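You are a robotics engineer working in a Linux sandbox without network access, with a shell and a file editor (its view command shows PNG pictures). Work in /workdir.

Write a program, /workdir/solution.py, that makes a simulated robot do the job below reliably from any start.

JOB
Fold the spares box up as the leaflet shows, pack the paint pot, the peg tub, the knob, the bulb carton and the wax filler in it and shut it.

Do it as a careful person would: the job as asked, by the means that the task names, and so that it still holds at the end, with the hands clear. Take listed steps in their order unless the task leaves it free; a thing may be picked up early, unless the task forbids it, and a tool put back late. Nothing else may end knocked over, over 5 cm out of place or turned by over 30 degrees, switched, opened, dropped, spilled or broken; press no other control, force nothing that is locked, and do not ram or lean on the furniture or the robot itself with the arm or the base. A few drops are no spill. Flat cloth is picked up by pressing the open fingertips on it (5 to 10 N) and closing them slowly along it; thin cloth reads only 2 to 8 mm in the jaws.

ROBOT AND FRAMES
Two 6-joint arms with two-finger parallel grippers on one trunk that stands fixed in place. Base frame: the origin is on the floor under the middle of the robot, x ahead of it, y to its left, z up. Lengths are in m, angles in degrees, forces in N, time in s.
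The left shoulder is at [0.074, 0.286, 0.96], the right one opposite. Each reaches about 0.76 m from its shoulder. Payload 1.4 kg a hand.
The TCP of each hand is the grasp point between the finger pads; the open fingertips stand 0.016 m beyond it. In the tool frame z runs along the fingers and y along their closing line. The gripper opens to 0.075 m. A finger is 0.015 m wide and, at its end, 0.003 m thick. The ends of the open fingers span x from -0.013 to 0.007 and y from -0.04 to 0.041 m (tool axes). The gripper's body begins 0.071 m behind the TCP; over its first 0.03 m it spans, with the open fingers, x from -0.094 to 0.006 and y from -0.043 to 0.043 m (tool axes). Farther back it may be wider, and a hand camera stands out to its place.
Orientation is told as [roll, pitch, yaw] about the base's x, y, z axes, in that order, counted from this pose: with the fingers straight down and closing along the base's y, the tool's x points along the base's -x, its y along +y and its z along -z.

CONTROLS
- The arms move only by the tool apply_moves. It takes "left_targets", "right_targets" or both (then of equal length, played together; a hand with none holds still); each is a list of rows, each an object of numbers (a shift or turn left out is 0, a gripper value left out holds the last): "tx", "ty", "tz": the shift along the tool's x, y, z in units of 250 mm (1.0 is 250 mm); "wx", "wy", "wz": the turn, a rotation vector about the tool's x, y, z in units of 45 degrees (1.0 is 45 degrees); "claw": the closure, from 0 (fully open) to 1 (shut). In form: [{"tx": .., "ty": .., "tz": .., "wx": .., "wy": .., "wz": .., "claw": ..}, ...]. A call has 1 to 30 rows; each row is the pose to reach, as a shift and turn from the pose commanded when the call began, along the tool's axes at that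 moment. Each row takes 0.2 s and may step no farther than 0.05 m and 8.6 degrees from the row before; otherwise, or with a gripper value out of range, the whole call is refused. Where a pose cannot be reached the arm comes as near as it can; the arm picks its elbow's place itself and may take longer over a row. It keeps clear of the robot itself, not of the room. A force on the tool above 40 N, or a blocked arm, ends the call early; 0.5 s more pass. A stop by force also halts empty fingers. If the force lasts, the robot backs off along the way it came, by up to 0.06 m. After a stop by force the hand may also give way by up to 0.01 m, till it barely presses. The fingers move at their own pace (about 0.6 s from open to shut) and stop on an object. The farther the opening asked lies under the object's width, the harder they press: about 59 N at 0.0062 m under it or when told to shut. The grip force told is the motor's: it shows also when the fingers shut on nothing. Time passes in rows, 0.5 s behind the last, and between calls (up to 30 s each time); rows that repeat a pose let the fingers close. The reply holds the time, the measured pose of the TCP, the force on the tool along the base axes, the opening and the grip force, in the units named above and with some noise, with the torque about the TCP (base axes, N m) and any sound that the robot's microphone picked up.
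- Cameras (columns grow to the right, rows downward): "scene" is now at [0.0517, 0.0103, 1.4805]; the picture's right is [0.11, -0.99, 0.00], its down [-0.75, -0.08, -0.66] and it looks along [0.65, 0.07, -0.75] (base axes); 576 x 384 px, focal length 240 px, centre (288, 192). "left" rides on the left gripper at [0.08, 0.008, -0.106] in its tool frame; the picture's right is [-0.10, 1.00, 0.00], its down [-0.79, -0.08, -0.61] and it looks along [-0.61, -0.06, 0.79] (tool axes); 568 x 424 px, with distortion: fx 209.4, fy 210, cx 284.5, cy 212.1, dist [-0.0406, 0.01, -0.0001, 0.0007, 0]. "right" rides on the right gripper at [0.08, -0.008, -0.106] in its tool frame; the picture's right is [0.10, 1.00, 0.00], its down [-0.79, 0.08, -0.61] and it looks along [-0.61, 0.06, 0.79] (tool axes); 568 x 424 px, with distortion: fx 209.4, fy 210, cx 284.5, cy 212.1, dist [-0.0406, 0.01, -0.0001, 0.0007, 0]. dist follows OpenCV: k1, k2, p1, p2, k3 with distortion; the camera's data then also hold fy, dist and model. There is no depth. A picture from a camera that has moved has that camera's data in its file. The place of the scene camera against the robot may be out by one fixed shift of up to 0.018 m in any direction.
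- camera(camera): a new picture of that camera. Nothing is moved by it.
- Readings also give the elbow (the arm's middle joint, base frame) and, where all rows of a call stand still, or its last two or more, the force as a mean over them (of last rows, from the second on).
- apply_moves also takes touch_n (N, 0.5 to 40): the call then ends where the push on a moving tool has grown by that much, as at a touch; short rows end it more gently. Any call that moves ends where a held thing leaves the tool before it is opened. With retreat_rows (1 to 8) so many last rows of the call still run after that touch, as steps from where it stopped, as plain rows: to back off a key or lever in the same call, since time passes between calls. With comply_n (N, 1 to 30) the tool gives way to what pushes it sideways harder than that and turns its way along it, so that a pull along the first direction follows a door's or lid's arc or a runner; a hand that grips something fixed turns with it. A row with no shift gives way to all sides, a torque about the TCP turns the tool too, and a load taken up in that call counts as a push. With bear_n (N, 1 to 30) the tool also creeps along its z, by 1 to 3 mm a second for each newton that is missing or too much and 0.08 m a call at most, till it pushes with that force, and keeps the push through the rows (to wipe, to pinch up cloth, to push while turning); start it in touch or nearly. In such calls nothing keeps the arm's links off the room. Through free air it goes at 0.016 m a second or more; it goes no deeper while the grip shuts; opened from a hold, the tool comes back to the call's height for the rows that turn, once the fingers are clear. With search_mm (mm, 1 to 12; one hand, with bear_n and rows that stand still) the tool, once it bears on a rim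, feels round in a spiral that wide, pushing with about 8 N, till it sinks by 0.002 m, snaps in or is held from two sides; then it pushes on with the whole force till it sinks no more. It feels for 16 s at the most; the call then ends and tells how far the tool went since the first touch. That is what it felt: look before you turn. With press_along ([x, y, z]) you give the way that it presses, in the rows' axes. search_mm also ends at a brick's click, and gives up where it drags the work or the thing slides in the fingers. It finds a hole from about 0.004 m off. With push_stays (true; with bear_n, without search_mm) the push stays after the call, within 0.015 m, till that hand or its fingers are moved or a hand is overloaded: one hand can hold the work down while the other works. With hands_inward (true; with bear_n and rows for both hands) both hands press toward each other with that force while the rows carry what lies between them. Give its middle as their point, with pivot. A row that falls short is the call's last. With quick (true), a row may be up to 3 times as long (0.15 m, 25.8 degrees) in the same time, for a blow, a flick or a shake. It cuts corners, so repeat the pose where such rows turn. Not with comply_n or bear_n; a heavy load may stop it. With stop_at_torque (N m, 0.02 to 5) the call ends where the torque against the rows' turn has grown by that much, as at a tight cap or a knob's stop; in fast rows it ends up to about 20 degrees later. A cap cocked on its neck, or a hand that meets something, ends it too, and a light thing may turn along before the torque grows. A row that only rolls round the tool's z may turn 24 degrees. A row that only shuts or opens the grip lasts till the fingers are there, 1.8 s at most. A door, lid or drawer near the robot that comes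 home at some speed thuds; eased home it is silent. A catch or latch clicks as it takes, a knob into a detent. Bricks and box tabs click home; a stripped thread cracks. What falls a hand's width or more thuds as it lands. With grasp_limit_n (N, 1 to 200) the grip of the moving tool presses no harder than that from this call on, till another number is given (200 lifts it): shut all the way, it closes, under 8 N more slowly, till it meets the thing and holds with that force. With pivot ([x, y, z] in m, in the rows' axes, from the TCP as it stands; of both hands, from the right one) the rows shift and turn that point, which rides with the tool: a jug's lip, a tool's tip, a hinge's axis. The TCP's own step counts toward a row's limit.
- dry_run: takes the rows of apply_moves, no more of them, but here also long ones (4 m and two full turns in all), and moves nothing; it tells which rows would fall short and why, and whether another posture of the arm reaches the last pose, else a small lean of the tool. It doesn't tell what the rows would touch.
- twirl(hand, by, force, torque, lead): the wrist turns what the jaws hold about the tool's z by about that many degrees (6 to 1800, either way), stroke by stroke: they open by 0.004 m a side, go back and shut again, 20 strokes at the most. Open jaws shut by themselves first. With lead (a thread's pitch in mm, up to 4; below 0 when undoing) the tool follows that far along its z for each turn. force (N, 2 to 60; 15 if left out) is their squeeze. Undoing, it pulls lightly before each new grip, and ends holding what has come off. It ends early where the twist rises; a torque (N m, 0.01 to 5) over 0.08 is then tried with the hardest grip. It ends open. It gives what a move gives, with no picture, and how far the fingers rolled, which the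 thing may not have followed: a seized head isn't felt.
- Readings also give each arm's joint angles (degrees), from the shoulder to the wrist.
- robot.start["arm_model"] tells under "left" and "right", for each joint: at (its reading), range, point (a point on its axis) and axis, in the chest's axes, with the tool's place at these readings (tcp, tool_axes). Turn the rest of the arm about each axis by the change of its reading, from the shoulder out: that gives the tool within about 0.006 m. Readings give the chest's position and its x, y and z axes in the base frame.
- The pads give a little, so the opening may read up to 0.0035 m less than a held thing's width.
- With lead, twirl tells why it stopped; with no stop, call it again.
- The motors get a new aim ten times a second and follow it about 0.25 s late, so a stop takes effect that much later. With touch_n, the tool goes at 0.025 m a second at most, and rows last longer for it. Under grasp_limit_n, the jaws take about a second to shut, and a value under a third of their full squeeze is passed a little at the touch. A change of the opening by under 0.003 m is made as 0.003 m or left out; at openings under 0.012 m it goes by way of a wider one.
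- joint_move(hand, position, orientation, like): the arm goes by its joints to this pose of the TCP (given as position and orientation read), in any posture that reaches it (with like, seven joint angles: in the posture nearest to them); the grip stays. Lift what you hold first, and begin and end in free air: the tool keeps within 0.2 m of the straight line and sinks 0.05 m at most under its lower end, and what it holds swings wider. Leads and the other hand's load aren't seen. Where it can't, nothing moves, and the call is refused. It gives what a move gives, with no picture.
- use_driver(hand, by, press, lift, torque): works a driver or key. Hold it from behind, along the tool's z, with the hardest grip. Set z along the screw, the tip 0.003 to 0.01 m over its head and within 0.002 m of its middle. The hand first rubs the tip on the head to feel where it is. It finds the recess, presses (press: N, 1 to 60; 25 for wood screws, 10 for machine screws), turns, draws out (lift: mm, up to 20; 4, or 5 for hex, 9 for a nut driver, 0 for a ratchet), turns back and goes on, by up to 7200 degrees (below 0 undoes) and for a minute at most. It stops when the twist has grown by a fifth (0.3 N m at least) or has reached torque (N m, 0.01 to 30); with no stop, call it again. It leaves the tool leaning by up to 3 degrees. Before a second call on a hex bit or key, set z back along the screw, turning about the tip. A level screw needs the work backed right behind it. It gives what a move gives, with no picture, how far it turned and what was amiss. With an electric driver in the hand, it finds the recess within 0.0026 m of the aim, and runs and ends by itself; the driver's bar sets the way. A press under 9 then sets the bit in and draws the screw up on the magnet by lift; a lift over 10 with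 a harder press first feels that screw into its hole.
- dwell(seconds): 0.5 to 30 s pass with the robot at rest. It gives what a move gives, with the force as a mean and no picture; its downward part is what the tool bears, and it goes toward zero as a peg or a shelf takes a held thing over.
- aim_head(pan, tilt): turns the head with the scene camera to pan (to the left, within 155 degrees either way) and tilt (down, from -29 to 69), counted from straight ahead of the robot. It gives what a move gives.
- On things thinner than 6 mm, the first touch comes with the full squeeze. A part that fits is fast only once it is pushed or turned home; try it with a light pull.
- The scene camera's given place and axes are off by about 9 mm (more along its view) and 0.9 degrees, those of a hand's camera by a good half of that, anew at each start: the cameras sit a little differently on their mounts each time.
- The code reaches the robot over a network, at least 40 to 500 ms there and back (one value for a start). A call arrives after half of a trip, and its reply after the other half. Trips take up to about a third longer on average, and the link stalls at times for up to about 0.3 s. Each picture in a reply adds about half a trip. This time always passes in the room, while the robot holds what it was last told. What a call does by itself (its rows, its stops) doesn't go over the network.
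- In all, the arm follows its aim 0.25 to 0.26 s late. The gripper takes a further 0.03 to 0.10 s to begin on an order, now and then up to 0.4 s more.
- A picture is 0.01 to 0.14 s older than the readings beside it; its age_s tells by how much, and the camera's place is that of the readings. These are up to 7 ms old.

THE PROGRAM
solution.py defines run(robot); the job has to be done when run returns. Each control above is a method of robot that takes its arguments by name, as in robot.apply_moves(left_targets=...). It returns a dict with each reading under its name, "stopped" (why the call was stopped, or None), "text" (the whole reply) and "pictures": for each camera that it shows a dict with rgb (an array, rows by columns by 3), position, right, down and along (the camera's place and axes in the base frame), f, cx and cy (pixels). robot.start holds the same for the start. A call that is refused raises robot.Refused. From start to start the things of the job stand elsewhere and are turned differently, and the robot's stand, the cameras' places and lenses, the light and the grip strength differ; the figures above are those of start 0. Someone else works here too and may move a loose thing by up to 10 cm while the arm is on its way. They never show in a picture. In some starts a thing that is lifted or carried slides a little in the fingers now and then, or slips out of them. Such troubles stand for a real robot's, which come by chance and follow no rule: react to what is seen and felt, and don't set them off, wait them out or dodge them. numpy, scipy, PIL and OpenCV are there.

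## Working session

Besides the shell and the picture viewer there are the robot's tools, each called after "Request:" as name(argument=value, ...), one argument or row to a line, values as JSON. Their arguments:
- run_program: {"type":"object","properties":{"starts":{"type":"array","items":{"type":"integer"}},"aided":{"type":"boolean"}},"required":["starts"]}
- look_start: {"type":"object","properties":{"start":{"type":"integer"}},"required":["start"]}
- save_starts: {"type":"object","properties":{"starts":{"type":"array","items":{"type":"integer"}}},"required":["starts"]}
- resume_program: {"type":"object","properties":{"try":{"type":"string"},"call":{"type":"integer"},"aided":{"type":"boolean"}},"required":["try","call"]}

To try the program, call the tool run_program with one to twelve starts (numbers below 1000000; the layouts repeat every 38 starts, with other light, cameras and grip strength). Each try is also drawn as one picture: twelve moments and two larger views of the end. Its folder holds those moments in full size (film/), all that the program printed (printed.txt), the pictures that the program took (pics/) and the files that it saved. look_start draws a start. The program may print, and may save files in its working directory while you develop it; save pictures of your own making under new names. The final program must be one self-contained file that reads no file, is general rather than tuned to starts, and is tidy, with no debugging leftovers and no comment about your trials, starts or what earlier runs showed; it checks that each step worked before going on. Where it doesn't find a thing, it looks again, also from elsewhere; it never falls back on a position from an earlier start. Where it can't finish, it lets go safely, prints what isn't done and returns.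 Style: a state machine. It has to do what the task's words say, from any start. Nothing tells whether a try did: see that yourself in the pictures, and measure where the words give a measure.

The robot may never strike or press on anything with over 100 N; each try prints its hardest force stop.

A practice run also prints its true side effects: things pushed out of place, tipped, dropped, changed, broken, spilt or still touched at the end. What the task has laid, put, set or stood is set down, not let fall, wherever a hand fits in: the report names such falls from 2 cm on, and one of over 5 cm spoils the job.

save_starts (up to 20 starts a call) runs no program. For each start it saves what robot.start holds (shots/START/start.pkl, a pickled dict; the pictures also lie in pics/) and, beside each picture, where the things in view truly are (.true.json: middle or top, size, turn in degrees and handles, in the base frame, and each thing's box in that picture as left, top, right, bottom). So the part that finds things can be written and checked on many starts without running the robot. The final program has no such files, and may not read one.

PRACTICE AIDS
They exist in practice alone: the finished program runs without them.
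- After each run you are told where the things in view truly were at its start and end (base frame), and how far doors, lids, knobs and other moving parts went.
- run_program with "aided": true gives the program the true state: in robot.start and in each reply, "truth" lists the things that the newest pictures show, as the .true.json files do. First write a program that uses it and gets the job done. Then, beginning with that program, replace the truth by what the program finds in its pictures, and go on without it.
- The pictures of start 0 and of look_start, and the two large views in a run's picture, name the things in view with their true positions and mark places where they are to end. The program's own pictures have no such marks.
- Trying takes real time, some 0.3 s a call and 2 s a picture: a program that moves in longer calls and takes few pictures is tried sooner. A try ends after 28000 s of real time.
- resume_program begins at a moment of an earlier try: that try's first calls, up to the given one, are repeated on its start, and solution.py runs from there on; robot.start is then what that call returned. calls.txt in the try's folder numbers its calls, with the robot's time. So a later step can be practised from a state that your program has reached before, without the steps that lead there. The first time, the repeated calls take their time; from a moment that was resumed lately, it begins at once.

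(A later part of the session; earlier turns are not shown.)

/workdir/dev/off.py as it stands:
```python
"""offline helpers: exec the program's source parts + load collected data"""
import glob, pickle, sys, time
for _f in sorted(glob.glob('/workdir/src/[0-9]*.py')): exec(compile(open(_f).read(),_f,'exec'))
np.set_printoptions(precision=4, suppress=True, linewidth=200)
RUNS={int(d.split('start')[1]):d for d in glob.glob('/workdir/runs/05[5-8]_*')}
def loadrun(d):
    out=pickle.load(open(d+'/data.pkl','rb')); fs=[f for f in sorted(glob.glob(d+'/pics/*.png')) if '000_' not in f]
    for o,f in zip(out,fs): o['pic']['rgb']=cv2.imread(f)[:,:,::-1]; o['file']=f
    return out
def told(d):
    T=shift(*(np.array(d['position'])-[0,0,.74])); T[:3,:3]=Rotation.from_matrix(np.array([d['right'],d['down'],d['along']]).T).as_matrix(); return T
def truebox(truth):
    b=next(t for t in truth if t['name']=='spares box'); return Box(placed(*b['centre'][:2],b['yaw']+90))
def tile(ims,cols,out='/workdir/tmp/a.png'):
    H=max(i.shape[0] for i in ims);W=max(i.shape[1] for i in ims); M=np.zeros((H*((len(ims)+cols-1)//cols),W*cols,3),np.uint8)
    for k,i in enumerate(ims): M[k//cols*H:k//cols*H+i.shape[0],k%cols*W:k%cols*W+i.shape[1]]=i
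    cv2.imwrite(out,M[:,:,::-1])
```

Request:
resume_program(
  try="092_start43",
  call=472,
  aided=true,
)

```text
start 43: the program ran to its end; ended at 1142 s after 147 calls; force stops 0; side effects: none; picture: runs/095_start43/film.png
truly, at the start (base frame, m): spares box middle [0.411, 0.16, 0.741], turned -59.0 degrees; paint pot middle [0.542, -0.094, 0.77], turned 60.0 degrees; spares box inside top [0.412, 0.161, 0.743], turned -59.0 degrees; peg tub middle [0.603, -0.033, 0.765], turned 60.0 degrees; knob middle [0.617, -0.138, 0.766], turned 60.0 degrees; bulb carton middle [0.684, -0.082, 0.768], turned 68.0 degrees; wax filler middle [0.716, -0.172, 0.762], turned 55.0 degrees; spares box front wall middle [0.325, 0.108, 0.741], turned to -0.0 degrees (shut 90.0, open 0.0); spares box wall top middle [0.302, 0.094, 0.741], turned to -0.0 degrees (shut 90.0, open 0.0); spares box inner wall middle [0.28, 0.08, 0.741], turned to 0.0 degrees (shut 90.0, open 0.0); spares box left front ear middle [0.256, 0.218, 0.741], turned to -0.0 degrees (shut 90.0, open 0.0); spares box right front ear middle [0.391, -0.004, 0.741], turned to -0.0 degrees (shut 90.0, open 0.0); spares box left side middle [0.343, 0.271, 0.741], turned to 0.0 degrees (shut 90.0, open 0.0); spares box right side middle [0.478, 0.049, 0.741], turned to 0.0 degrees (shut 90.0, open 0.0); spares box back wall middle [0.496, 0.212, 0.741], turned to -0.0 degrees (shut 90.0, open 0.0); spares box left back ear middle [0.428, 0.323, 0.741], turned to 0.0 degrees (shut 90.0, open 0.0)
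truly, at the end (base frame, m): spares box middle [0.471, 0.132, 0.741], turned -75.0 degrees; paint pot middle [0.542, -0.094, 0.77], turned 60.0 degrees; spares box inside top [0.472, 0.132, 0.743], turned -75.0 degrees; peg tub middle [0.603, -0.033, 0.765], turned 60.0 degrees; knob middle [0.617, -0.138, 0.766], turned 60.0 degrees; bulb carton middle [0.684, -0.082, 0.768], turned 68.0 degrees; wax filler middle [0.716, -0.172, 0.762], turned 55.0 degrees; box leaflet middle [0.35, 0.608, 0.873], turned -56.0 degrees; spares box left front ear middle [0.375, 0.191, 0.77], turned to 82.1 degrees (shut 90.0, open 0.0); spares box left side middle [0.442, 0.238, 0.765], turned to 80.3 degrees (shut 90.0, open 0.0)
truly, parts that move: spares box front wall turns from 90 (shut) to 0 (open) degrees: -0 at the start, -0 to 91.3 on the way, 52.4 at the end; spares box wall top turns from 90 (shut) to 0 (open) degrees: -0 at the start, -0 to 94.6 on the way, 37.7 at the end; spares box inner wall turns from 90 (shut) to 0 (open) degrees: 0 at the start, 0 to 122.9 on the way, 70.8 at the end; spares box left front ear turns from 90 (shut) to 0 (open) degrees: -0 at the start, -0 to 106.9 on the way, 82.1 at the end; spares box right front ear turns from 90 (shut) to 0 (open) degrees: -0 at the start, -0 to 108 on the way, 82.4 at the end; spares box left side turns from 90 (shut) to 0 (open) degrees: 0 at the start, 0 to 90.5 on the way, 80.3 at the end; spares box right side turns from 90 (shut) to 0 (open) degrees: 0 at the start, 0 to 91.7 on the way, 79.9 at the end; spares box back wall turns from 90 (shut) to 0 (open) degrees: -0 at the start, -0 to 8.5 on the way, 6.2 at the end
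```

```bash
cd /workdir && cut -c1-150 runs/095_start43/log.txt | head -90
```

```text
== inner wall #473 t=991 (0.492 0.169 8.3) -1 20 0
 look #476 (0.490 0.167 8.7) err -1 -2 -0.4  LS=80 LBE=81 LFE=82(-27) IW=71(-35) FW=52(-4) WT=27(+36) BW=6 RFE=82(-7) 
  #482 move roll_front:0 L lag[1 1 2] g2 F[1 0 0]   LS=89 LFE=87
  #485 move roll_front:2 R lag[ 0 -7  3] g0 F[ 0 -2  0]   RFE=84 RS=86 RBE=82
  #487 move roll_front:3 R lag[-1  0 -3] g0 F[5 3 0]   RFE=82 RS=80
  #496 push lever:83 R lag[-3  1 -2] g50 F[-1  0  0]   FW=55 WT=30
  #498 push lever:83 R lag[-7  1 -6] g50 F[-1 -1  1]   FW=63
  #500 push lever:83 R lag[-10   1  -8] g50 F[-2 -2  0]   FW=69
  #502 push lever:83 R lag[-12   1 -10] g50 F[-2  0  0] (0.492 0.168 9.7)  RFE=85
  #504 push lever:83 R lag[-14   1 -13] g50 F[-2  0  0]   IW=68 FW=73 RFE=87
  #506 push lever:83 R lag[-16   0 -17] g50 F[-2  0 -1] (0.494 0.168 10.5)  FW=76 RFE=90
  #508 push lever:83 R lag[-18   1 -20] g50 F[-2  1  0]   LFE=89 IW=66 FW=81 RFE=96
  #510 push lever:83 R lag[-7  2  3] g50 F[-2  0  1]   FW=84 RFE=99
  #512 push lever:83 R lag[-3  4  8] g50 F[-4 -1  2]   FW=89 RFE=106
  #514 push lever:83 R lag[ 0  7 15] g50 F[-3 -1  3]   RFE=108 RS=83
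  #516 push lever:83 R lag[ 4 11 22] g50 F[-3  0  5]   WT=32
  #520 push lever:83 R lag[ 9 16 24] g50 F[0 1 2]   IW=77 FW=82 WT=42 RFE=88 RS=85
  #522 push lever:83 R lag[ 8  8 13] g50 F[-2 -1  2]   IW=85
  #524 jaws let_go:87 L lag[2 0 2] g25 F[0 0 0]   LS=87
  #529 move roll_front:11 R lag[ 2 -3  1] g40 F[-1 -1  0] (0.486 0.171 6.9) tilt 4 IW=93 FW=85 WT=46 RS=89
  #531 move roll_front:11 R lag[ 2 -2  1] g36 F[2 1 1] (0.486 0.182 8.6)  IW=98
  #533 move roll_front:11 R lag[ 5 -1  8] g30 F[3 2 0] (0.489 0.191 8.4)  IW=101 FW=88 WT=53
  #535 move roll_front:11 R lag[ 5 -1 12] g22 F[ 0 -1  3] (0.491 0.192 9.1)  IW=106 WT=58
  #537 move roll_front:11 R lag[ 1 -4 -6] g19 F[3 3 0] (0.487 0.190 9.5) tilt 2 IW=108
  #539 grip click_inne:18 R lag[-3 -5 -4] g8 F[-4 -3  0]  tilt 1 IW=115 FW=90 WT=64
  #541 jaws click_inne:20 R lag[ 0 -3 -2] g26 F[0 0 0] (0.483 0.190 8.8) tilt 2 IW=101 WT=57
  #547 jaws pinch:18 R lag[-1 -3 -2] g8 F[0 0 0] (0.487 0.191 9.7) tilt 1 IW=113 WT=67
  #549 jaws click_inne:23 R lag[-2 -3 -2] g9 F[ 0 -1  0]  tilt 1 
  #557 jaws click_inne:20 R lag[-1 -4 -2] g28 F[-1  0  0] (0.481 0.190 8.9)  IW=98 FW=88 WT=58
  #563 jaws pinch:18 R lag[ 0 -4 -3] g8 F[-1 -1  0] (0.488 0.192 9.9)  IW=114 FW=90 WT=66
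  #565 jaws click_inne:23 R lag[ 0 -4 -3] g9 F[1 1 0]   
  #577 jaws click_inne:20 R lag[ 0 -3 -2] g28 F[-1  0  0] (0.481 0.191 8.8)  IW=97 FW=88 WT=59
  #583 jaws pinch:18 R lag[-1 -4 -3] g8 F[1 1 1] (0.486 0.193 9.9)  IW=114 FW=90 WT=66
  #585 jaws click_inne:23 R lag[-1 -4 -2] g9 F[-1  0  0]   
  #593 jaws click_inne:20 R lag[-1 -3 -2] g28 F[-1 -1  0] (0.481 0.192 8.8)  IW=98 FW=88 WT=59
  #599 jaws pinch:18 R lag[-2 -3 -2] g8 F[-1 -1  0] (0.486 0.193 9.8)  IW=114 FW=90 WT=66
  #601 jaws click_inne:23 R lag[-3 -1 -2] g9 F[4 3 0]   
Setback: the tabs did not click home.
== recover #607 t=1112
 inspect #619 (0.484 0.140 15.9) err 0 2 -0.4  LS=80 LFE=82(-26) IW=71(-24) FW=52(-3) WT=38(+19) RFE=82(-27) RS=80 
== inner wall #619 t=1142 (0.485 0.142 15.5) -1 20 15
END #619 t=1142 cpu=9
```

```bash
cd /workdir && cat tmp/a2.py | head -20; python3 tmp/a2.py 095_start43:541-577; python3 tmp/a2.py 094_start43:434-456
```

```text
import sys,pickle,glob
exec(open('dev/off.py').read())
for run,lo,hi in [(a.split(':')[0],*map(int,a.split(':')[1].split('-'))) for a in sys.argv[1:]]:
    d=glob.glob('runs/'+run)[0]; M=pickle.load(open(d+'/moves.pkl','rb')); L=pickle.load(open(d+'/looks.pkl','rb'))
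    f=max(f for f in glob.glob(d+'/state_*.pkl') if int(f[-7:-4] if f[-8]=='_' else f[-8:-4])<=lo); import zlib
    S=pickle.loads(zlib.decompress(open(f,'rb').read())); arms={s:Arm(s) for s in (1,-1)}
    for s in arms: arms[s].__dict__.update(S['arms'][s])
    print(run)
    for n,side,cmd,rd,F,T in M:
        if lo<=n<=hi:
            l=[l for l in L if l['pics'][0]['call']<=n][-1]; B=inv(l['after'][0]); a=arms[side]; P=B@a.true_pose(a.solve(rd)[0]); C=B@a.true_pose(a.solve(cmd)[0])
            print(' ',n,'LR'[side<0],'at',np.int32(np.round(P[:3,3]*1e3)),'aim',np.int32(np.round((C-P)[:3,3]*1e3)),'slope %.0f pitch %.0f'%(np.degrees(np.arcsin(P[2,1])),np.degrees(np.arcsin(P[0,2]))),'F',np.int32(B[:3,:3]@F))
095_start43
  542 R at [-69 -35  13] aim [-1  3  2] slope 0 pitch -1 F [0 1 0]
  544 R at [-69 -35  13] aim [-1  3  2] slope 0 pitch -1 F [2 0 0]
  546 R at [-71 -36  13] aim [1 3 2] slope 0 pitch -1 F [0 0 0]
  548 R at [-71 -36  13] aim [2 3 2] slope 1 pitch -1 F [0 0 0]
  550 R at [-72 -40   5] aim [-33 -33 -53] slope 1 pitch -1 F [-3 -1 12]
  552 R at [-72 -39   5] aim [-41 -43 -64] slope 1 pitch -1 F [ 0  1 17]
  554 R at [-70 -38  11] aim [1 6 4] slope 1 pitch -1 F [-6 -3  0]
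  556 R at [-70 -36  13] aim [1 4 2] slope 0 pitch -1 F [-1  0  0]
  558 R at [-70 -36  13] aim [1 4 2] slope 0 pitch -1 F [0 0 0]
  560 R at [-70 -36  13] aim [1 4 2] slope 0 pitch -1 F [0 0 0]
  562 R at [-69 -36  12] aim [0 4 3] slope 0 pitch -1 F [-1 -1  0]
  564 R at [-69 -36  12] aim [0 4 3] slope 0 pitch -1 F [1 0 0]
  566 R at [-71 -37   9] aim [-27 -27 -44] slope 0 pitch -1 F [ 0  0 10]
  568 R at [-72 -38   8] aim [-32 -33 -54] slope 0 pitch -1 F [ 0  1 12]
  570 R at [-71 -38   7] aim [-39 -40 -62] slope 0 pitch -1 F [ 1  0 16]
  572 R at [-72 -39   5] aim [-45 -47 -70] slope 1 pitch -1 F [-3  0 17]
  574 R at [-71 -36  11] aim [2 4 4] slope 0 pitch -1 F [-4 -3  0]
  576 R at [-70 -36  13] aim [0 3 2] slope 0 pitch -1 F [-1  0  0]
094_start43
  435 R at [-59 -38  24] aim [-8  7 -9] slope -2 pitch 2 F [2 0 3]
  437 R at [-60 -37  22] aim [-12   5 -14] slope -2 pitch 1 F [0 0 3]
  439 R at [-62 -38  16] aim [-14   3 -15] slope -1 pitch 1 F [-3 -2  3]
  441 R at [-64 -37  10] aim [-16   0 -15] slope -0 pitch -0 F [4 0 1]
  443 R at [-66 -35  12] aim [-2  4  3] slope -0 pitch -0 F [ 2  0 -1]
  445 R at [-70 -34  14] aim [2 3 1] slope 0 pitch -1 F [0 0 0]
  447 R at [-71 -34  14] aim [4 3 1] slope 1 pitch -1 F [-4 -2  0]
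  449 R at [-73 -36   7] aim [-29 -10 -41] slope 1 pitch -2 F [-3 -1 12]
  451 R at [-73 -35   7] aim [-37 -14 -50] slope 1 pitch -2 F [ 0  1 14]
  453 R at [-74 -36   6] aim [-45 -17 -58] slope 1 pitch -2 F [-1  0 18]
  455 R at [-71 -33  11] aim [3 2 4] slope 1 pitch -1 F [4 1 0]
```

```bash
cd /workdir
grep -n "inspect\|==" runs/091_start43/log.txt | cut -c1-160; dev/build truth=1 snap=1 once=1 resume=091_start43:445
```

```text
1:== inner wall #363 t=866 (0.415 0.150 31.3) -1 10 0
25:== recover #431 t=909
26: inspect #445 (0.418 0.139 34.2) err -2 1 -0.4  LS=80 LFE=82(-5) FW=52 WT=54(+23) IW=26(-25) RFE=82(+18) RS=80 
27:== inner wall #445 t=940 (0.416 0.140 33.9) -1 10 -15
45:== recover #515 t=996
46: inspect #529 (0.425 0.141 36.6) err -4 1 -0.5  LS=80 LFE=82(-6) FW=52 WT=54(+19) IW=27(-18) 
47:== inner wall #529 t=1031 (0.421 0.142 36.0) -1 0 0
70:== recover #585 t=1085
71: inspect #597 (0.452 0.177 35.9) err -1 1 -0.5  FW=39(-3) WT=51(+12) IW=8(-11) 
72:== inner wall #597 t=1110 (0.451 0.178 35.5) -1 20 0
95:== recover #650 t=1168
96: inspect #662 (0.487 0.210 35.7) err -2 2 -0.3  LFE=82 FW=35 WT=42(-43) IW=4(+44) 
100: inspect #683 (0.440 0.170 32.0) err -3 2 -0.5  WT=42(-43) IW=4(+42) 
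101:== inner wall #683 t=1240 (0.437 0.172 31.5) -1 10 15
111:== recover #728 t=1285
112: inspect #739 (0.436 0.172 31.0) err -2 1 -0.3  IW=8(+5) 
113:== inner wall #739 t=1309 (0.434 0.173 30.7) -1 20 15
121:== recover #786 t=1354
122: inspect #797 (0.435 0.171 30.8) err -2 2 -0.5  WT=52(+7) IW=8(-9) 
123:== inner wall #797 t=1378 (0.433 0.173 30.3) -1 10 0
132:== recover #842 t=1427
133: inspect #853 (0.434 0.170 30.8) err -3 1 -0.5  WT=52(+9) IW=9(-11) 
134:== inner wall #853 t=1451 (0.432 0.171 30.3) -1 10 15
142:== recover #900 t=1494
143: inspect #911 (0.435 0.172 30.6) err -3 1 -0.7  WT=52(+9) IW=9(-10) 
144:== inner wall #911 t=1518 (0.432 0.173 29.8) -1 20 0
153:== recover #960 t=1569
154: inspect #971 (0.435 0.171 30.0) err -2 1 -0.3  WT=50(+8) IW=8(-10) 
155:== inner wall #971 t=1593 (0.433 0.173 29.7) -1 20 15
156: inspect #978 (0.435 0.171 29.9) err -3 2 -0.3  WT=50(+8) IW=8(-10) 
/workdir/runs/091_start43/state_445.pkl fold
```

Request:
resume_program(
  try="091_start43",
  call=445,
  aided=true,
)

```text
start 43: the program ran to its end; ended at 1039 s after 100 calls; force stops 0; side effects: none; picture: runs/096_start43/film.png
truly, at the start (base frame, m): spares box middle [0.411, 0.16, 0.741], turned -59.0 degrees; paint pot middle [0.542, -0.094, 0.77], turned 60.0 degrees; spares box inside top [0.412, 0.161, 0.743], turned -59.0 degrees; peg tub middle [0.603, -0.033, 0.765], turned 60.0 degrees; knob middle [0.617, -0.138, 0.766], turned 60.0 degrees; bulb carton middle [0.684, -0.082, 0.768], turned 68.0 degrees; wax filler middle [0.716, -0.172, 0.762], turned 55.0 degrees; spares box front wall middle [0.325, 0.108, 0.741], turned to -0.0 degrees (shut 90.0, open 0.0); spares box wall top middle [0.302, 0.094, 0.741], turned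 to -0.0 degrees (shut 90.0, open 0.0); spares box inner wall middle [0.28, 0.08, 0.741], turned to 0.0 degrees (shut 90.0, open 0.0); spares box left front ear middle [0.256, 0.218, 0.741], turned to -0.0 degrees (shut 90.0, open 0.0); spares box right front ear middle [0.391, -0.004, 0.741], turned to -0.0 degrees (shut 90.0, open 0.0); spares box left side middle [0.343, 0.271, 0.741], turned to 0.0 degrees (shut 90.0, open 0.0); spares box right side middle [0.478, 0.049, 0.741], turned to 0.0 degrees (shut 90.0, open 0.0); spares box back wall middle [0.496, 0.212, 0.741], turned to -0.0 degrees (shut 90.0, open 0.0); spares box left back ear middle [0.428, 0.323, 0.741], turned to 0.0 degrees (shut 90.0, open 0.0)
truly, at the end (base frame, m): spares box middle [0.39, 0.153, 0.741], turned -56.0 degrees; paint pot middle [0.542, -0.094, 0.77], turned 60.0 degrees; spares box inside top [0.392, 0.154, 0.743], turned -56.0 degrees; peg tub middle [0.603, -0.033, 0.765], turned 60.0 degrees; knob middle [0.617, -0.138, 0.766], turned 60.0 degrees; bulb carton middle [0.684, -0.082, 0.768], turned 68.0 degrees; wax filler middle [0.716, -0.172, 0.762], turned 55.0 degrees; box leaflet middle [0.35, 0.608, 0.873], turned -56.0 degrees; spares box left side middle [0.33, 0.242, 0.765], turned to 88.8 degrees (shut 90.0, open 0.0); spares box left back ear middle [0.409, 0.264, 0.765], turned to 80.9 degrees (shut 90.0, open 0.0); spares box left lid wing middle [0.487, 0.364, 0.752], turned to 1.2 degrees (shut 90.0, open 0.0); spares box wall top middle [0.33, 0.112, 0.789], turned to 79.9 degrees (shut 90.0, open 0.0)
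truly, parts that move: spares box front wall turns from 90 (shut) to 0 (open) degrees: -0 at the start, -0 to 91.1 on the way, 89.5 at the end; spares box wall top turns from 90 (shut) to 0 (open) degrees: -0 at the start, -0 to 97.5 on the way, 79.9 at the end; spares box inner wall turns from 90 (shut) to 0 (open) degrees: 0 at the start, 0 to 110.5 on the way, 99.1 at the end; spares box left front ear turns from 90 (shut) to 0 (open) degrees: -0 at the start, -0 to 102.3 on the way, 89.6 at the end; spares box right front ear turns from 90 (shut) to 0 (open) degrees: -0 at the start, -0 to 110.6 on the way, 89.6 at the end; spares box left side turns from 90 (shut) to 0 (open) degrees: 0 at the start, 0 to 90.1 on the way, 88.8 at the end; spares box right side turns from 90 (shut) to 0 (open) degrees: 0 at the start, 0 to 91.7 on the way, 88.8 at the end; spares box back wall turns from 90 (shut) to 0 (open) degrees: -0 at the start, -0 to 6.3 on the way, 5.6 at the end
```

```bash
cd /workdir; cut -c1-130 runs/096_start43/log.txt | head -60 | tail -32; cat src/5_plan.py
```

```text
  #455 move roll_front:0 L lag[1 1 1] g2 F[-1  0  1]   LS=89 LFE=87
  #458 move roll_front:2 R lag[ 0 -7  3] g0 F[-1 -2  0]   RFE=86 RS=89
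  #460 move roll_front:3 R lag[-4 -2 -8] g0 F[0 0 0]   RFE=82 RS=80
  #469 push lever:83 R lag[-2 -1  1] g50 F[0 0 2]   FW=62
  #471 push lever:83 R lag[-4 -2  0] g50 F[-1 -1  0]   FW=67 WT=59
  #473 push lever:83 R lag[-6 -3 -3] g50 F[-1 -1  0]   FW=73 RFE=86
  #475 push lever:83 R lag[-9 -4 -7] g50 F[-1 -1  0] (0.419 0.141 34.9)  
  #479 push lever:83 R lag[-18  -4 -17] g50 F[-3 -3  1]   LFE=89 FW=75 WT=57
  #481 push lever:83 R lag[-20  -6 -21] g50 F[-2 -2  0] (0.421 0.142 35.9)  FW=79 WT=53 RFE=90
  #483 push lever:83 R lag[-5 -1  4] g50 F[-2 -2  2]   FW=88 RFE=102
  #485 push lever:83 R lag[-1  0  8] g50 F[-2 -3  3]   IW=29 FW=90 WT=56 RFE=106 RS=82
  #487 push lever:83 R lag[ 1  2 10] g50 F[-4 -4  5]   IW=31 WT=63 RS=86
  #489 push lever:83 R lag[ 4  2 12] g50 F[-2 -2  4]   IW=34 WT=72 RFE=102 RS=89
  #491 push lever:83 R lag[ 4  3 12] g50 F[-2  0  3]   IW=37 WT=80 RFE=92
  #493 push lever:83 R lag[ 5  3 11] g50 F[-3 -2  2]   WT=84
  #495 push lever:83 R lag[ 8  3 11] g50 F[0 0 2]   IW=39 FW=88 WT=86
  #497 jaws let_go:87 L lag[ 2 -1  1] g25 F[0 1 0]   RFE=90
  #502 move roll_front:11 R lag[ 4 -1  4] g39 F[-1 -1  0] (0.413 0.144 33.1) tilt 1 IW=46
  #504 move roll_front:11 R lag[ 5 -6 11] g34 F[0 0 2] (0.414 0.148 32.9)  WT=94
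  #506 move roll_front:11 R lag[  3 -12  18] g28 F[ 0 -2  4]   IW=53 WT=97
  #508 move roll_front:11 R lag[ 9 -8 19] g22 F[ 0 -1  3] (0.419 0.157 32.5)  IW=70 WT=91
  #509 apply_moves stopped in row 3 (right hand): the held thing left the tool; the commanded pose is now the measured one 
  #511 move roll_front:11 R lag[ 2 -3  1] g20 F[-3 -3  0] (0.408 0.158 32.6) tilt 2 IW=81 WT=83
  #513 grip click_inne:18 R lag[-2 -3  1] g9 F[-3 -3  0] (0.404 0.160 35.1) tilt 2 IW=108 WT=72
  #521 jaws pinch:18 R lag[-2 -1 -1] g8 F[0 0 0]   FW=90
  #523 jaws click_inne:23 R lag[-2 -1 -1] g9 F[-1  0  0]   
  #527 push press:52 R lag[40 13 50] g9 F[ 0  0 15]   IW=106 WT=74
  #529 push press:52 R lag[48 15 58] g9 F[ 0  0 16]   IW=102 WT=78
  #530 apply_moves  heard: click, click
  #535 jaws let_go:87 R lag[-1 -1 -2] g30 F[1 0 0]   IW=99
 inspect #545 (0.403 0.160 35.2) err -3 0 -0.5   
END #545 t=1039 cpu=2
# ---------------------------------------------------------------------------------------------
# Planning: where the box has to lie for a step, and how the arms get to their poses
# ---------------------------------------------------------------------------------------------

AMPLE, ENOUGH, SCANT = 0.028, 0.012, 0.002  # room to spare
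PLACES = np.array(list(itertools.product(span(0.27, 0.55, 0.02), span(-0.16, 0.28, 0.02),
                                         span(-48, 104, 4))))
NEARBY = np.array(list(itertools.product(span(-0.02, 0.02, 0.005), span(-0.02, 0.02, 0.005),
                                         span(-8, 8, 2))))


def leaning(side, lean=0.0, pitch=0.0, yaw=0.0):
    """A hand that leans out to one side, its fingers pitched forward, turned about their line."""
    return turn(X, -side * lean) @ turn(Y, -pitch) @ turn(Z, yaw) @ DOWN


def parked_pose(side):
    """Out of the scene camera's view of the table."""
    return shift(0.275, 0.455 * side, 0.315) @ turn(Z, 35 * side) @ leaning(side, pitch=35)


def watching_pose(side):
    """Out of the way, with the hand's camera on the place where the box is worked on."""
    return shift(0.36, 0.03 + 0.27 * side, 0.27) @ turn(Z, -60 * side) @ leaning(side, pitch=25)


def facing_pose(side):
    """Another view of that place, from nearer the robot."""
    return shift(0.34, 0.03 + 0.17 * side, 0.3) @ turn(Z, -25 * side) @ leaning(side, pitch=35)


def distance_between(places, place):
    change = places - place
    return np.hypot(change[..., 0], change[..., 1]) + 0.003 * abs(change[..., 2])


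class Rehearsal:
    """Takes the place of a Performer to note the poses that a step needs, in the box frame."""

    def __init__(self, box):
        self.box = box.changed(pose=np.eye(4))
        self.hands, self.gaps, self.moments = {}, {}, []

    def angle(self, name):
        return self.box.angles[name]

    def expect(self, angles):
        self.box = self.box.changed(angles)

    def move(self, side, poses, gap=None, step=None):
        self.gaps[side] = self.gaps.get(side, FULL_GAP) if gap is None else gap
        self.moments += [(side, pose, self.gaps[side], self.hands.get(-side))
                         for pose in poses[:-1:3] + poses[-1:]]
        self.hands[side] = poses[-1]

    def reach(self, side, pose, gap):
        self.move(side, [pose], gap)

    def leave(self, side):
        self.hands.pop(side, None)

    def tip(self, side):
        return self.hands[side][:3, 3]

    def table_offset(self, side, pose):
        return 0.0

    def jaws(self, side, gap, force=None):
        self.gaps[side] = gap

    def grip(self, side, reads):
        self.gaps[side] = reads[1]

    def heard(self, sound):
        return True

    def pinch(self, side, gap):
        return True

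    def push(self, side, poses, forces, step=None):
        self.move(side, poses)

    def lever(self, side, path, stride, most):
        self.move(side, path[::4] + path[-1:])

    def steer(self, side, path, most):
        self.move(side, path)

    def skim(self, side, path):
        self.move(side, path)
        return 0.0

    def press(self, side, pose, force=None):
        self.move(side, [pose])

    def _pass(self, *arguments, **options):
        """What happens without a change of pose needs no rehearsal."""

    look = wait = arrived = _pass
    sink = press


class Slides:
    """The roomiest ways along which the box can be slid from where it lies."""

    SCALE = np.array([1, 1, 0.005])  # a degree's turn moves the lid's end by about so much

    def __init__(self, planner, box):
        self.room_at = lambda places: planner.box_room(box, placed(*places.T))
        self.nodes = np.vstack([place_of(box.pose), PLACES])
        self.tree = cKDTree(self.nodes * self.SCALE)
        room = self.room_at(self.nodes)
        self.tolls = self.toll(room)
        lengths, near = self.tree.query(self.tree.data, 27)
        costs = (lengths * (self.tolls[:, None] + self.tolls[near]) / 2).ravel()
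        graph = csr_matrix((costs, near.ravel(), np.arange(0, near.size + 1, 27)))
        self.costs, before = dijkstra(graph, False, 0, return_predecessors=True)
        self.before = before = np.maximum(before, 0)
        self.worst = np.where(room < room[0], room, AMPLE)
        while before.any():
            self.worst, before = np.minimum(self.worst, self.worst[before]), before[before]

    @staticmethod
    def toll(room):
        return 1 + (np.maximum(0.055 - room, 0) / 0.02) ** 4

    def last_nodes(self, places):
        lengths, near = self.tree.query(places * self.SCALE, 8)
        best = (self.costs[near] + 1.5 * lengths * self.tolls[near]).argmin(1)
        return near[np.arange(len(places)), best]

    def narrowest(self, places):
        """The least room on the way to each place, where that is less than the box has now."""
        return self.worst[self.last_nodes(places)]

    def path(self, goal, count=17):
        """Evenly spaced places from the box's own to the goal."""
        def lengths(places):
            return norm(np.diff(places, axis=0) * self.SCALE, axis=1)

        nodes = list(self.last_nodes(goal[None]))
        while nodes[-1]:
            nodes.append(self.before[nodes[-1]])
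        corners = np.vstack([self.nodes[nodes[::-1]], goal])
        along = np.r_[0, np.cumsum(lengths(corners))]
        path = np.stack([np.interp(np.linspace(0, along[-1], count), along, values)
                         for values in corners.T], 1)
        paths = [np.linspace(corners[0], goal, count)]
        for _ in range(6):
            path = np.vstack([path[0], (path[:-2] + 2 * path[1:-1] + path[2:]) / 4, goal])
            paths.append(path)
        return min(paths, key=lambda path: lengths(path) @ self.toll(self.room_at(path[1:])))


class Planner:
    def __init__(self, rig, room):
        self.arms, self.camera_seats, self.room = rig.arms, rig.camera_seats, room
        self.tried = collections.Counter()  # how often each step has been made in each style

    def box_room(self, box, poses):
        """How much room the box has, folded as it is, at each of these poses."""
        points = carry(poses, box.changed(pose=np.eye(4)).edges()[0][::4])
        floor = carry(poses, BLANK.corners[0])
        on_table = np.minimum(Room.read(self.room.on_table, points).min(-1) + 0.075,
                              Room.read(self.room.on_table, floor).min(-1) + 0.015)
        beside = self.room.clearance(points, np.zeros(points.shape[-2]))
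        return np.minimum(on_table, 1.5 * np.minimum(beside, points[..., 0].min(-1) - BEAM_FACE))

    def arm_room(self, side, poses, other_poses, hand=hand_balls(0.05)):
        """How much room an arm has at each of these poses, beside the other arm at its own."""
        joints, room = self.arms[side].reach(poses)
        balls = self.arms[side].balls(joints)
        other_balls = self.arms[-side].balls(self.arms[-side].reach(other_poses)[0])
        middles = carry(poses, hand[:, :3])
        over_table = np.where(middles[..., 2] < 0.008, Room.read(self.room.on_table, middles), 1)
        return np.min([room, trunk_clearance(*balls) - 0.004, self.room.from_tall(*balls),
                       ball_clearance(*balls, *other_balls) - 0.008,
                       self.room.clearance(middles, hand[:, 3]), over_table.min(-1)], 0)

    def step_room(self, moments, poses, room, least):
        """The least room during a step, for the box at each pose; exact only above `least`."""
        room = np.minimum(room, AMPLE)
        mixed = sorted(enumerate(moments), key=lambda entry: entry[0] % 7)
        for thorough, (_, (side, hand, gap, other)) in itertools.product((False, True), mixed):
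            alive = np.flatnonzero(room > least)
            if not len(alive):
                break
            if thorough:
                beside = parked_pose(-side) if other is None else poses[alive] @ other
                found = self.arm_room(side, poses[alive] @ hand, beside, hand_balls(gap))
            else:
                found = self.arms[side].reach(poses[alive] @ hand)[1]
            room[alive] = np.minimum(room[alive], found)
        return room

    def choose(self, step, styles, box, places, on_the_way=AMPLE):
        """The best of these places and styles for a step: its room, the place and the style."""
        poses = placed(*places.T)
        free = np.minimum(self.box_room(box, poses), on_the_way)
        effort = 0.012 * distance_between(places, place_of(box.pose))
        best = (-0.02, -0.02, places[0], None)
        for ranks in sorted(itertools.product(*(range(len(ways)) for ways in styles.values())), key=sum):
            style = {name: ways[rank] for (name, ways), rank in zip(styles.items(), ranks)}
            doubt = 0.005 * self.tried[step, *style.values()]
            cost = effort + 0.0012 * sum(ranks) + doubt
            if best[0] + cost.min() < AMPLE:
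                rehearsal = Rehearsal(box)
                step(rehearsal, **style)
                room = self.step_room(rehearsal.moments, poses, free, best[0] + cost)
                k = (room - cost).argmax()
                if room[k] - cost[k] > best[0]:
                    best = (room[k] - cost[k], room[k] - doubt, places[k], style)
        return best[1:]

    def best_place(self, step, styles, box, slides):
        """Where and how a step is best made: on a coarse grid, then on a fine one round that."""
        def best_of(places):
            return self.choose(step, styles, box, places, slides.narrowest(places))

        room, place, style = best_of(PLACES[PLACES[:, 2] % 8 == 0])
        return best_of(place + NEARBY) if room < AMPLE - 0.008 else (room, place, style)

    def calibration_views(self, side, blank, count=8):
        """Hand poses, as unlike as may be, from which the hand's camera sees most of the blank."""
        arm = self.arms[side]
        x, y, z, lean, pitch, yaw = np.random.default_rng(0).uniform(
            [0.25, -0.15, 0.09, -50, -10, -100], [0.52, 0.28, 0.22, 50, 45, 100], (6000, 6)).T
        poses = np.concatenate([[raised(watching_pose(side), 0.0), shift(0.36, 0.15 * side, 0.28) @ leaning(side, pitch=25)],
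                                shift(x, y, z) @ leaning(side, lean, pitch, yaw)])
        marks = carry(blank.pose, np.array(list(itertools.product((-0.17, -0.07, 0.07, 0.26), (-0.12, 0.12), [0]))))
        right, down, along = np.moveaxis(carry(inv(poses @ self.camera_seats[side]), marks), -1, 0)
        seen = ((abs(right) < 1.25 * along) & (abs(down) < 0.95 * along)).sum(-1)
        good = ((seen >= 7) & (self.arm_room(side, poses, parked_pose(-side)) > 0.035)
                & (carry(poses, HAND_BALLS[:, :3])[..., 2].min(-1) > 0.11))
        good[:2] = True
        poses = poses[good]
        joints, chosen = arm.reach(poses)[0], [1, 0]
        apart = norm((joints[:, None] - joints) * [1.5, 1.5, 1.5, 1, 1, 0.7], axis=-1)
        while len(chosen) < count:
            chosen.append(apart[chosen].min(0).argmax())
        tour = [chosen.pop(0)]
        while chosen:
            tour.append(chosen.pop(apart[tour[-1], chosen].argmin()))
        return poses[tour]

    def keeping_hold(self, side, hold, box, path, pad):
        """For how many places of a path a hand can keep a hold on the box, and how good it is."""
        poses, hand = placed(*path.T), hand_balls(FULL_GAP if pad else 0.04)
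        room = np.min([self.arm_room(side, poses @ pose, parked_pose(-side), hand)
                       for pose in (backed(hold, 0.06), off_edge(side, hold, 0) if pad else hold)], 0)
        body = carry(box.pose @ hold, HAND_BALLS[:, :3])
        room = np.minimum.accumulate(room * (box.clearance(body, HAND_BALLS[:, 3]) > 0.012))
        count = int((room > SCANT).sum())
        worth = min(room[count - 1], AMPLE)
        if pad:
            ways = unit(np.gradient((poses @ hold)[:, :3, 3], axis=0))
            worth -= 0.025 * max(0.1, self.arms[side].digging(poses @ hold, ways).max())
        return count, worth

    def slide_holds(self, box, path):
        """What leads the box farthest along a path: one hand on a wall, or else both hands on the
        blank's edges. Returns the holds, what the jaws should read, and the path as far as that."""
        def best(side, holds, pad):
            rated = [self.keeping_hold(side, hold, box, path, pad) for hold in holds]
            rank = max(range(len(holds)), key=lambda k: (rated[k][0], rated[k][1] - 3e-4 * k))
            return *rated[rank], holds[rank]

        options = []
        for (holds, reads), side in itertools.product(wall_holds(box), SIDE_NAME):
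            count, worth, hold = best(side, holds, False)
            options.append((count, worth, {side: hold}, reads))
        for along in () if options else (0.04, 0, 0.09, -0.05, -0.1):
            styles = list(itertools.product((10, 25, -20), (15, 0, 30, -15, -30)))
            counts, worths, holds = zip(*(
                best(side, [pad_on_edge(side, along, pitch, twist=twist) for twist, pitch in styles], True)
                for side in SIDE_NAME))
            options.append((min(counts), min(worths) - 0.02 * abs(along - 0.04), dict(zip(SIDE_NAME, holds)), None))
        count, _, holds, reads = max(options, key=lambda option: option[:2])
        if count < 3:
            raise Setback('no hand can slide the box')
        return holds, reads, path[:count]

    def route(self, side, start, goal, other_joints, box, load=np.zeros((0, 4))):
        """Joint angles that lead an arm from start to goal, clear of everything."""
        arm = self.arms[side]
        other = self.arms[-side].balls(other_joints)
        hand = np.vstack([hand_balls(FULL_GAP), load])

        def room(joints):
            balls = arm.balls(joints)
            middles = carry(arm.true_pose(joints), hand[:, :3])
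            return np.min([trunk_clearance(*balls), ball_clearance(*balls, *other),
                           self.room.from_tall(*balls), self.room.clearance(middles, hand[:, 3]),
                           box.clearance(middles, hand[:, 3]),
                           (middles[..., 2] - hand[:, 3]).min(-1)], 0)

        def via(pose):
            return np.clip(arm.reach(pose)[0], JOINT_RANGE[0] + 4, JOINT_RANGE[1] - 4)

        ends = [[[]] + [[via(shift(x, 0, z) @ arm.true_pose(end))]
                        for x, z in ((0, 0.05), (0, 0.11), (0.04, 0.17))] for end in (start, goal)]
        middles = [[], [via(raised(watching_pose(side), 0.04))]]
        routes = [first + middle + last + [goal]
                  for first, middle, last in itertools.product(ends[0], middles, ends[1])]
        routes.sort(key=lambda route: abs(np.diff([start] + route, axis=0))[:, :5].sum())
        at_ends, rated = room(np.array([start, goal])), []
        for route in routes:
            joints = np.vstack([np.linspace(a, b, 14) for a, b in zip([start] + route, route)])
            places = arm.links(joints)[-1][:, :3, 3]
            from_ends = norm(places - places[[0, -1], None], axis=-1)
            wanted = np.minimum((at_ends[:, None] - 0.003 + 0.1 * from_ends).min(0), 0.025)
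            rated.append((room(joints) - wanted).min())
            if rated[-1] >= 0:
                break
        return routes[int(np.argmax(rated))]
```

```bash
cd /workdir; rm -rf src_097; cp -r src src_097; (OMP_NUM_THREADS=1 nohup python3 tmp/p1.py > tmp/p1.out 2>&1 &) ; dev/build; wc -l solution.py; cat dev/sm
```

```text
2806 solution.py
#!/usr/bin/env python3
"""dev/sm RUN: one summary per start"""
import sys,glob,re
S={'left side':'LS','right side':'RS','left front ear':'LFE','right front ear':'RFE','left back ear':'LBE','right back ear':'RBE','front wall':'FW','inner wall':'IW','back wall':'BW','lid flap':'TK','left lid wing':'LW','right lid wing':'RW','shutting':'LID','pressing':'PR','pack':'P','recover':'~','survey':'sv','calibrate':'cal'}
for d in sorted(glob.glob('/workdir/runs/%s*'%sys.argv[1]),key=lambda d:int(d.split('start')[1])):
    out=[]
    try: L=open(d+'/log.txt').read().split('\n')
    except Exception: print(d,'no log'); continue
    for i,l in enumerate(L):
        m=re.match(r'== (.*?) #(\d+)',l)
        if m and m[1] not in('recover','survey','calibrate'): out.append(S.get(m[1].replace(' further',''),m[1])+'+'*('further' in m[1]))
        elif l.startswith('Setback'): out.append('[%s]'%l[9:70].replace('the ','').rstrip('.'))
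        elif l.startswith(('Not done','END','Done')) or 'Error' in l: out.append(l[:110])
    print(d.split('start')[1]+':',' '.join(out))
```

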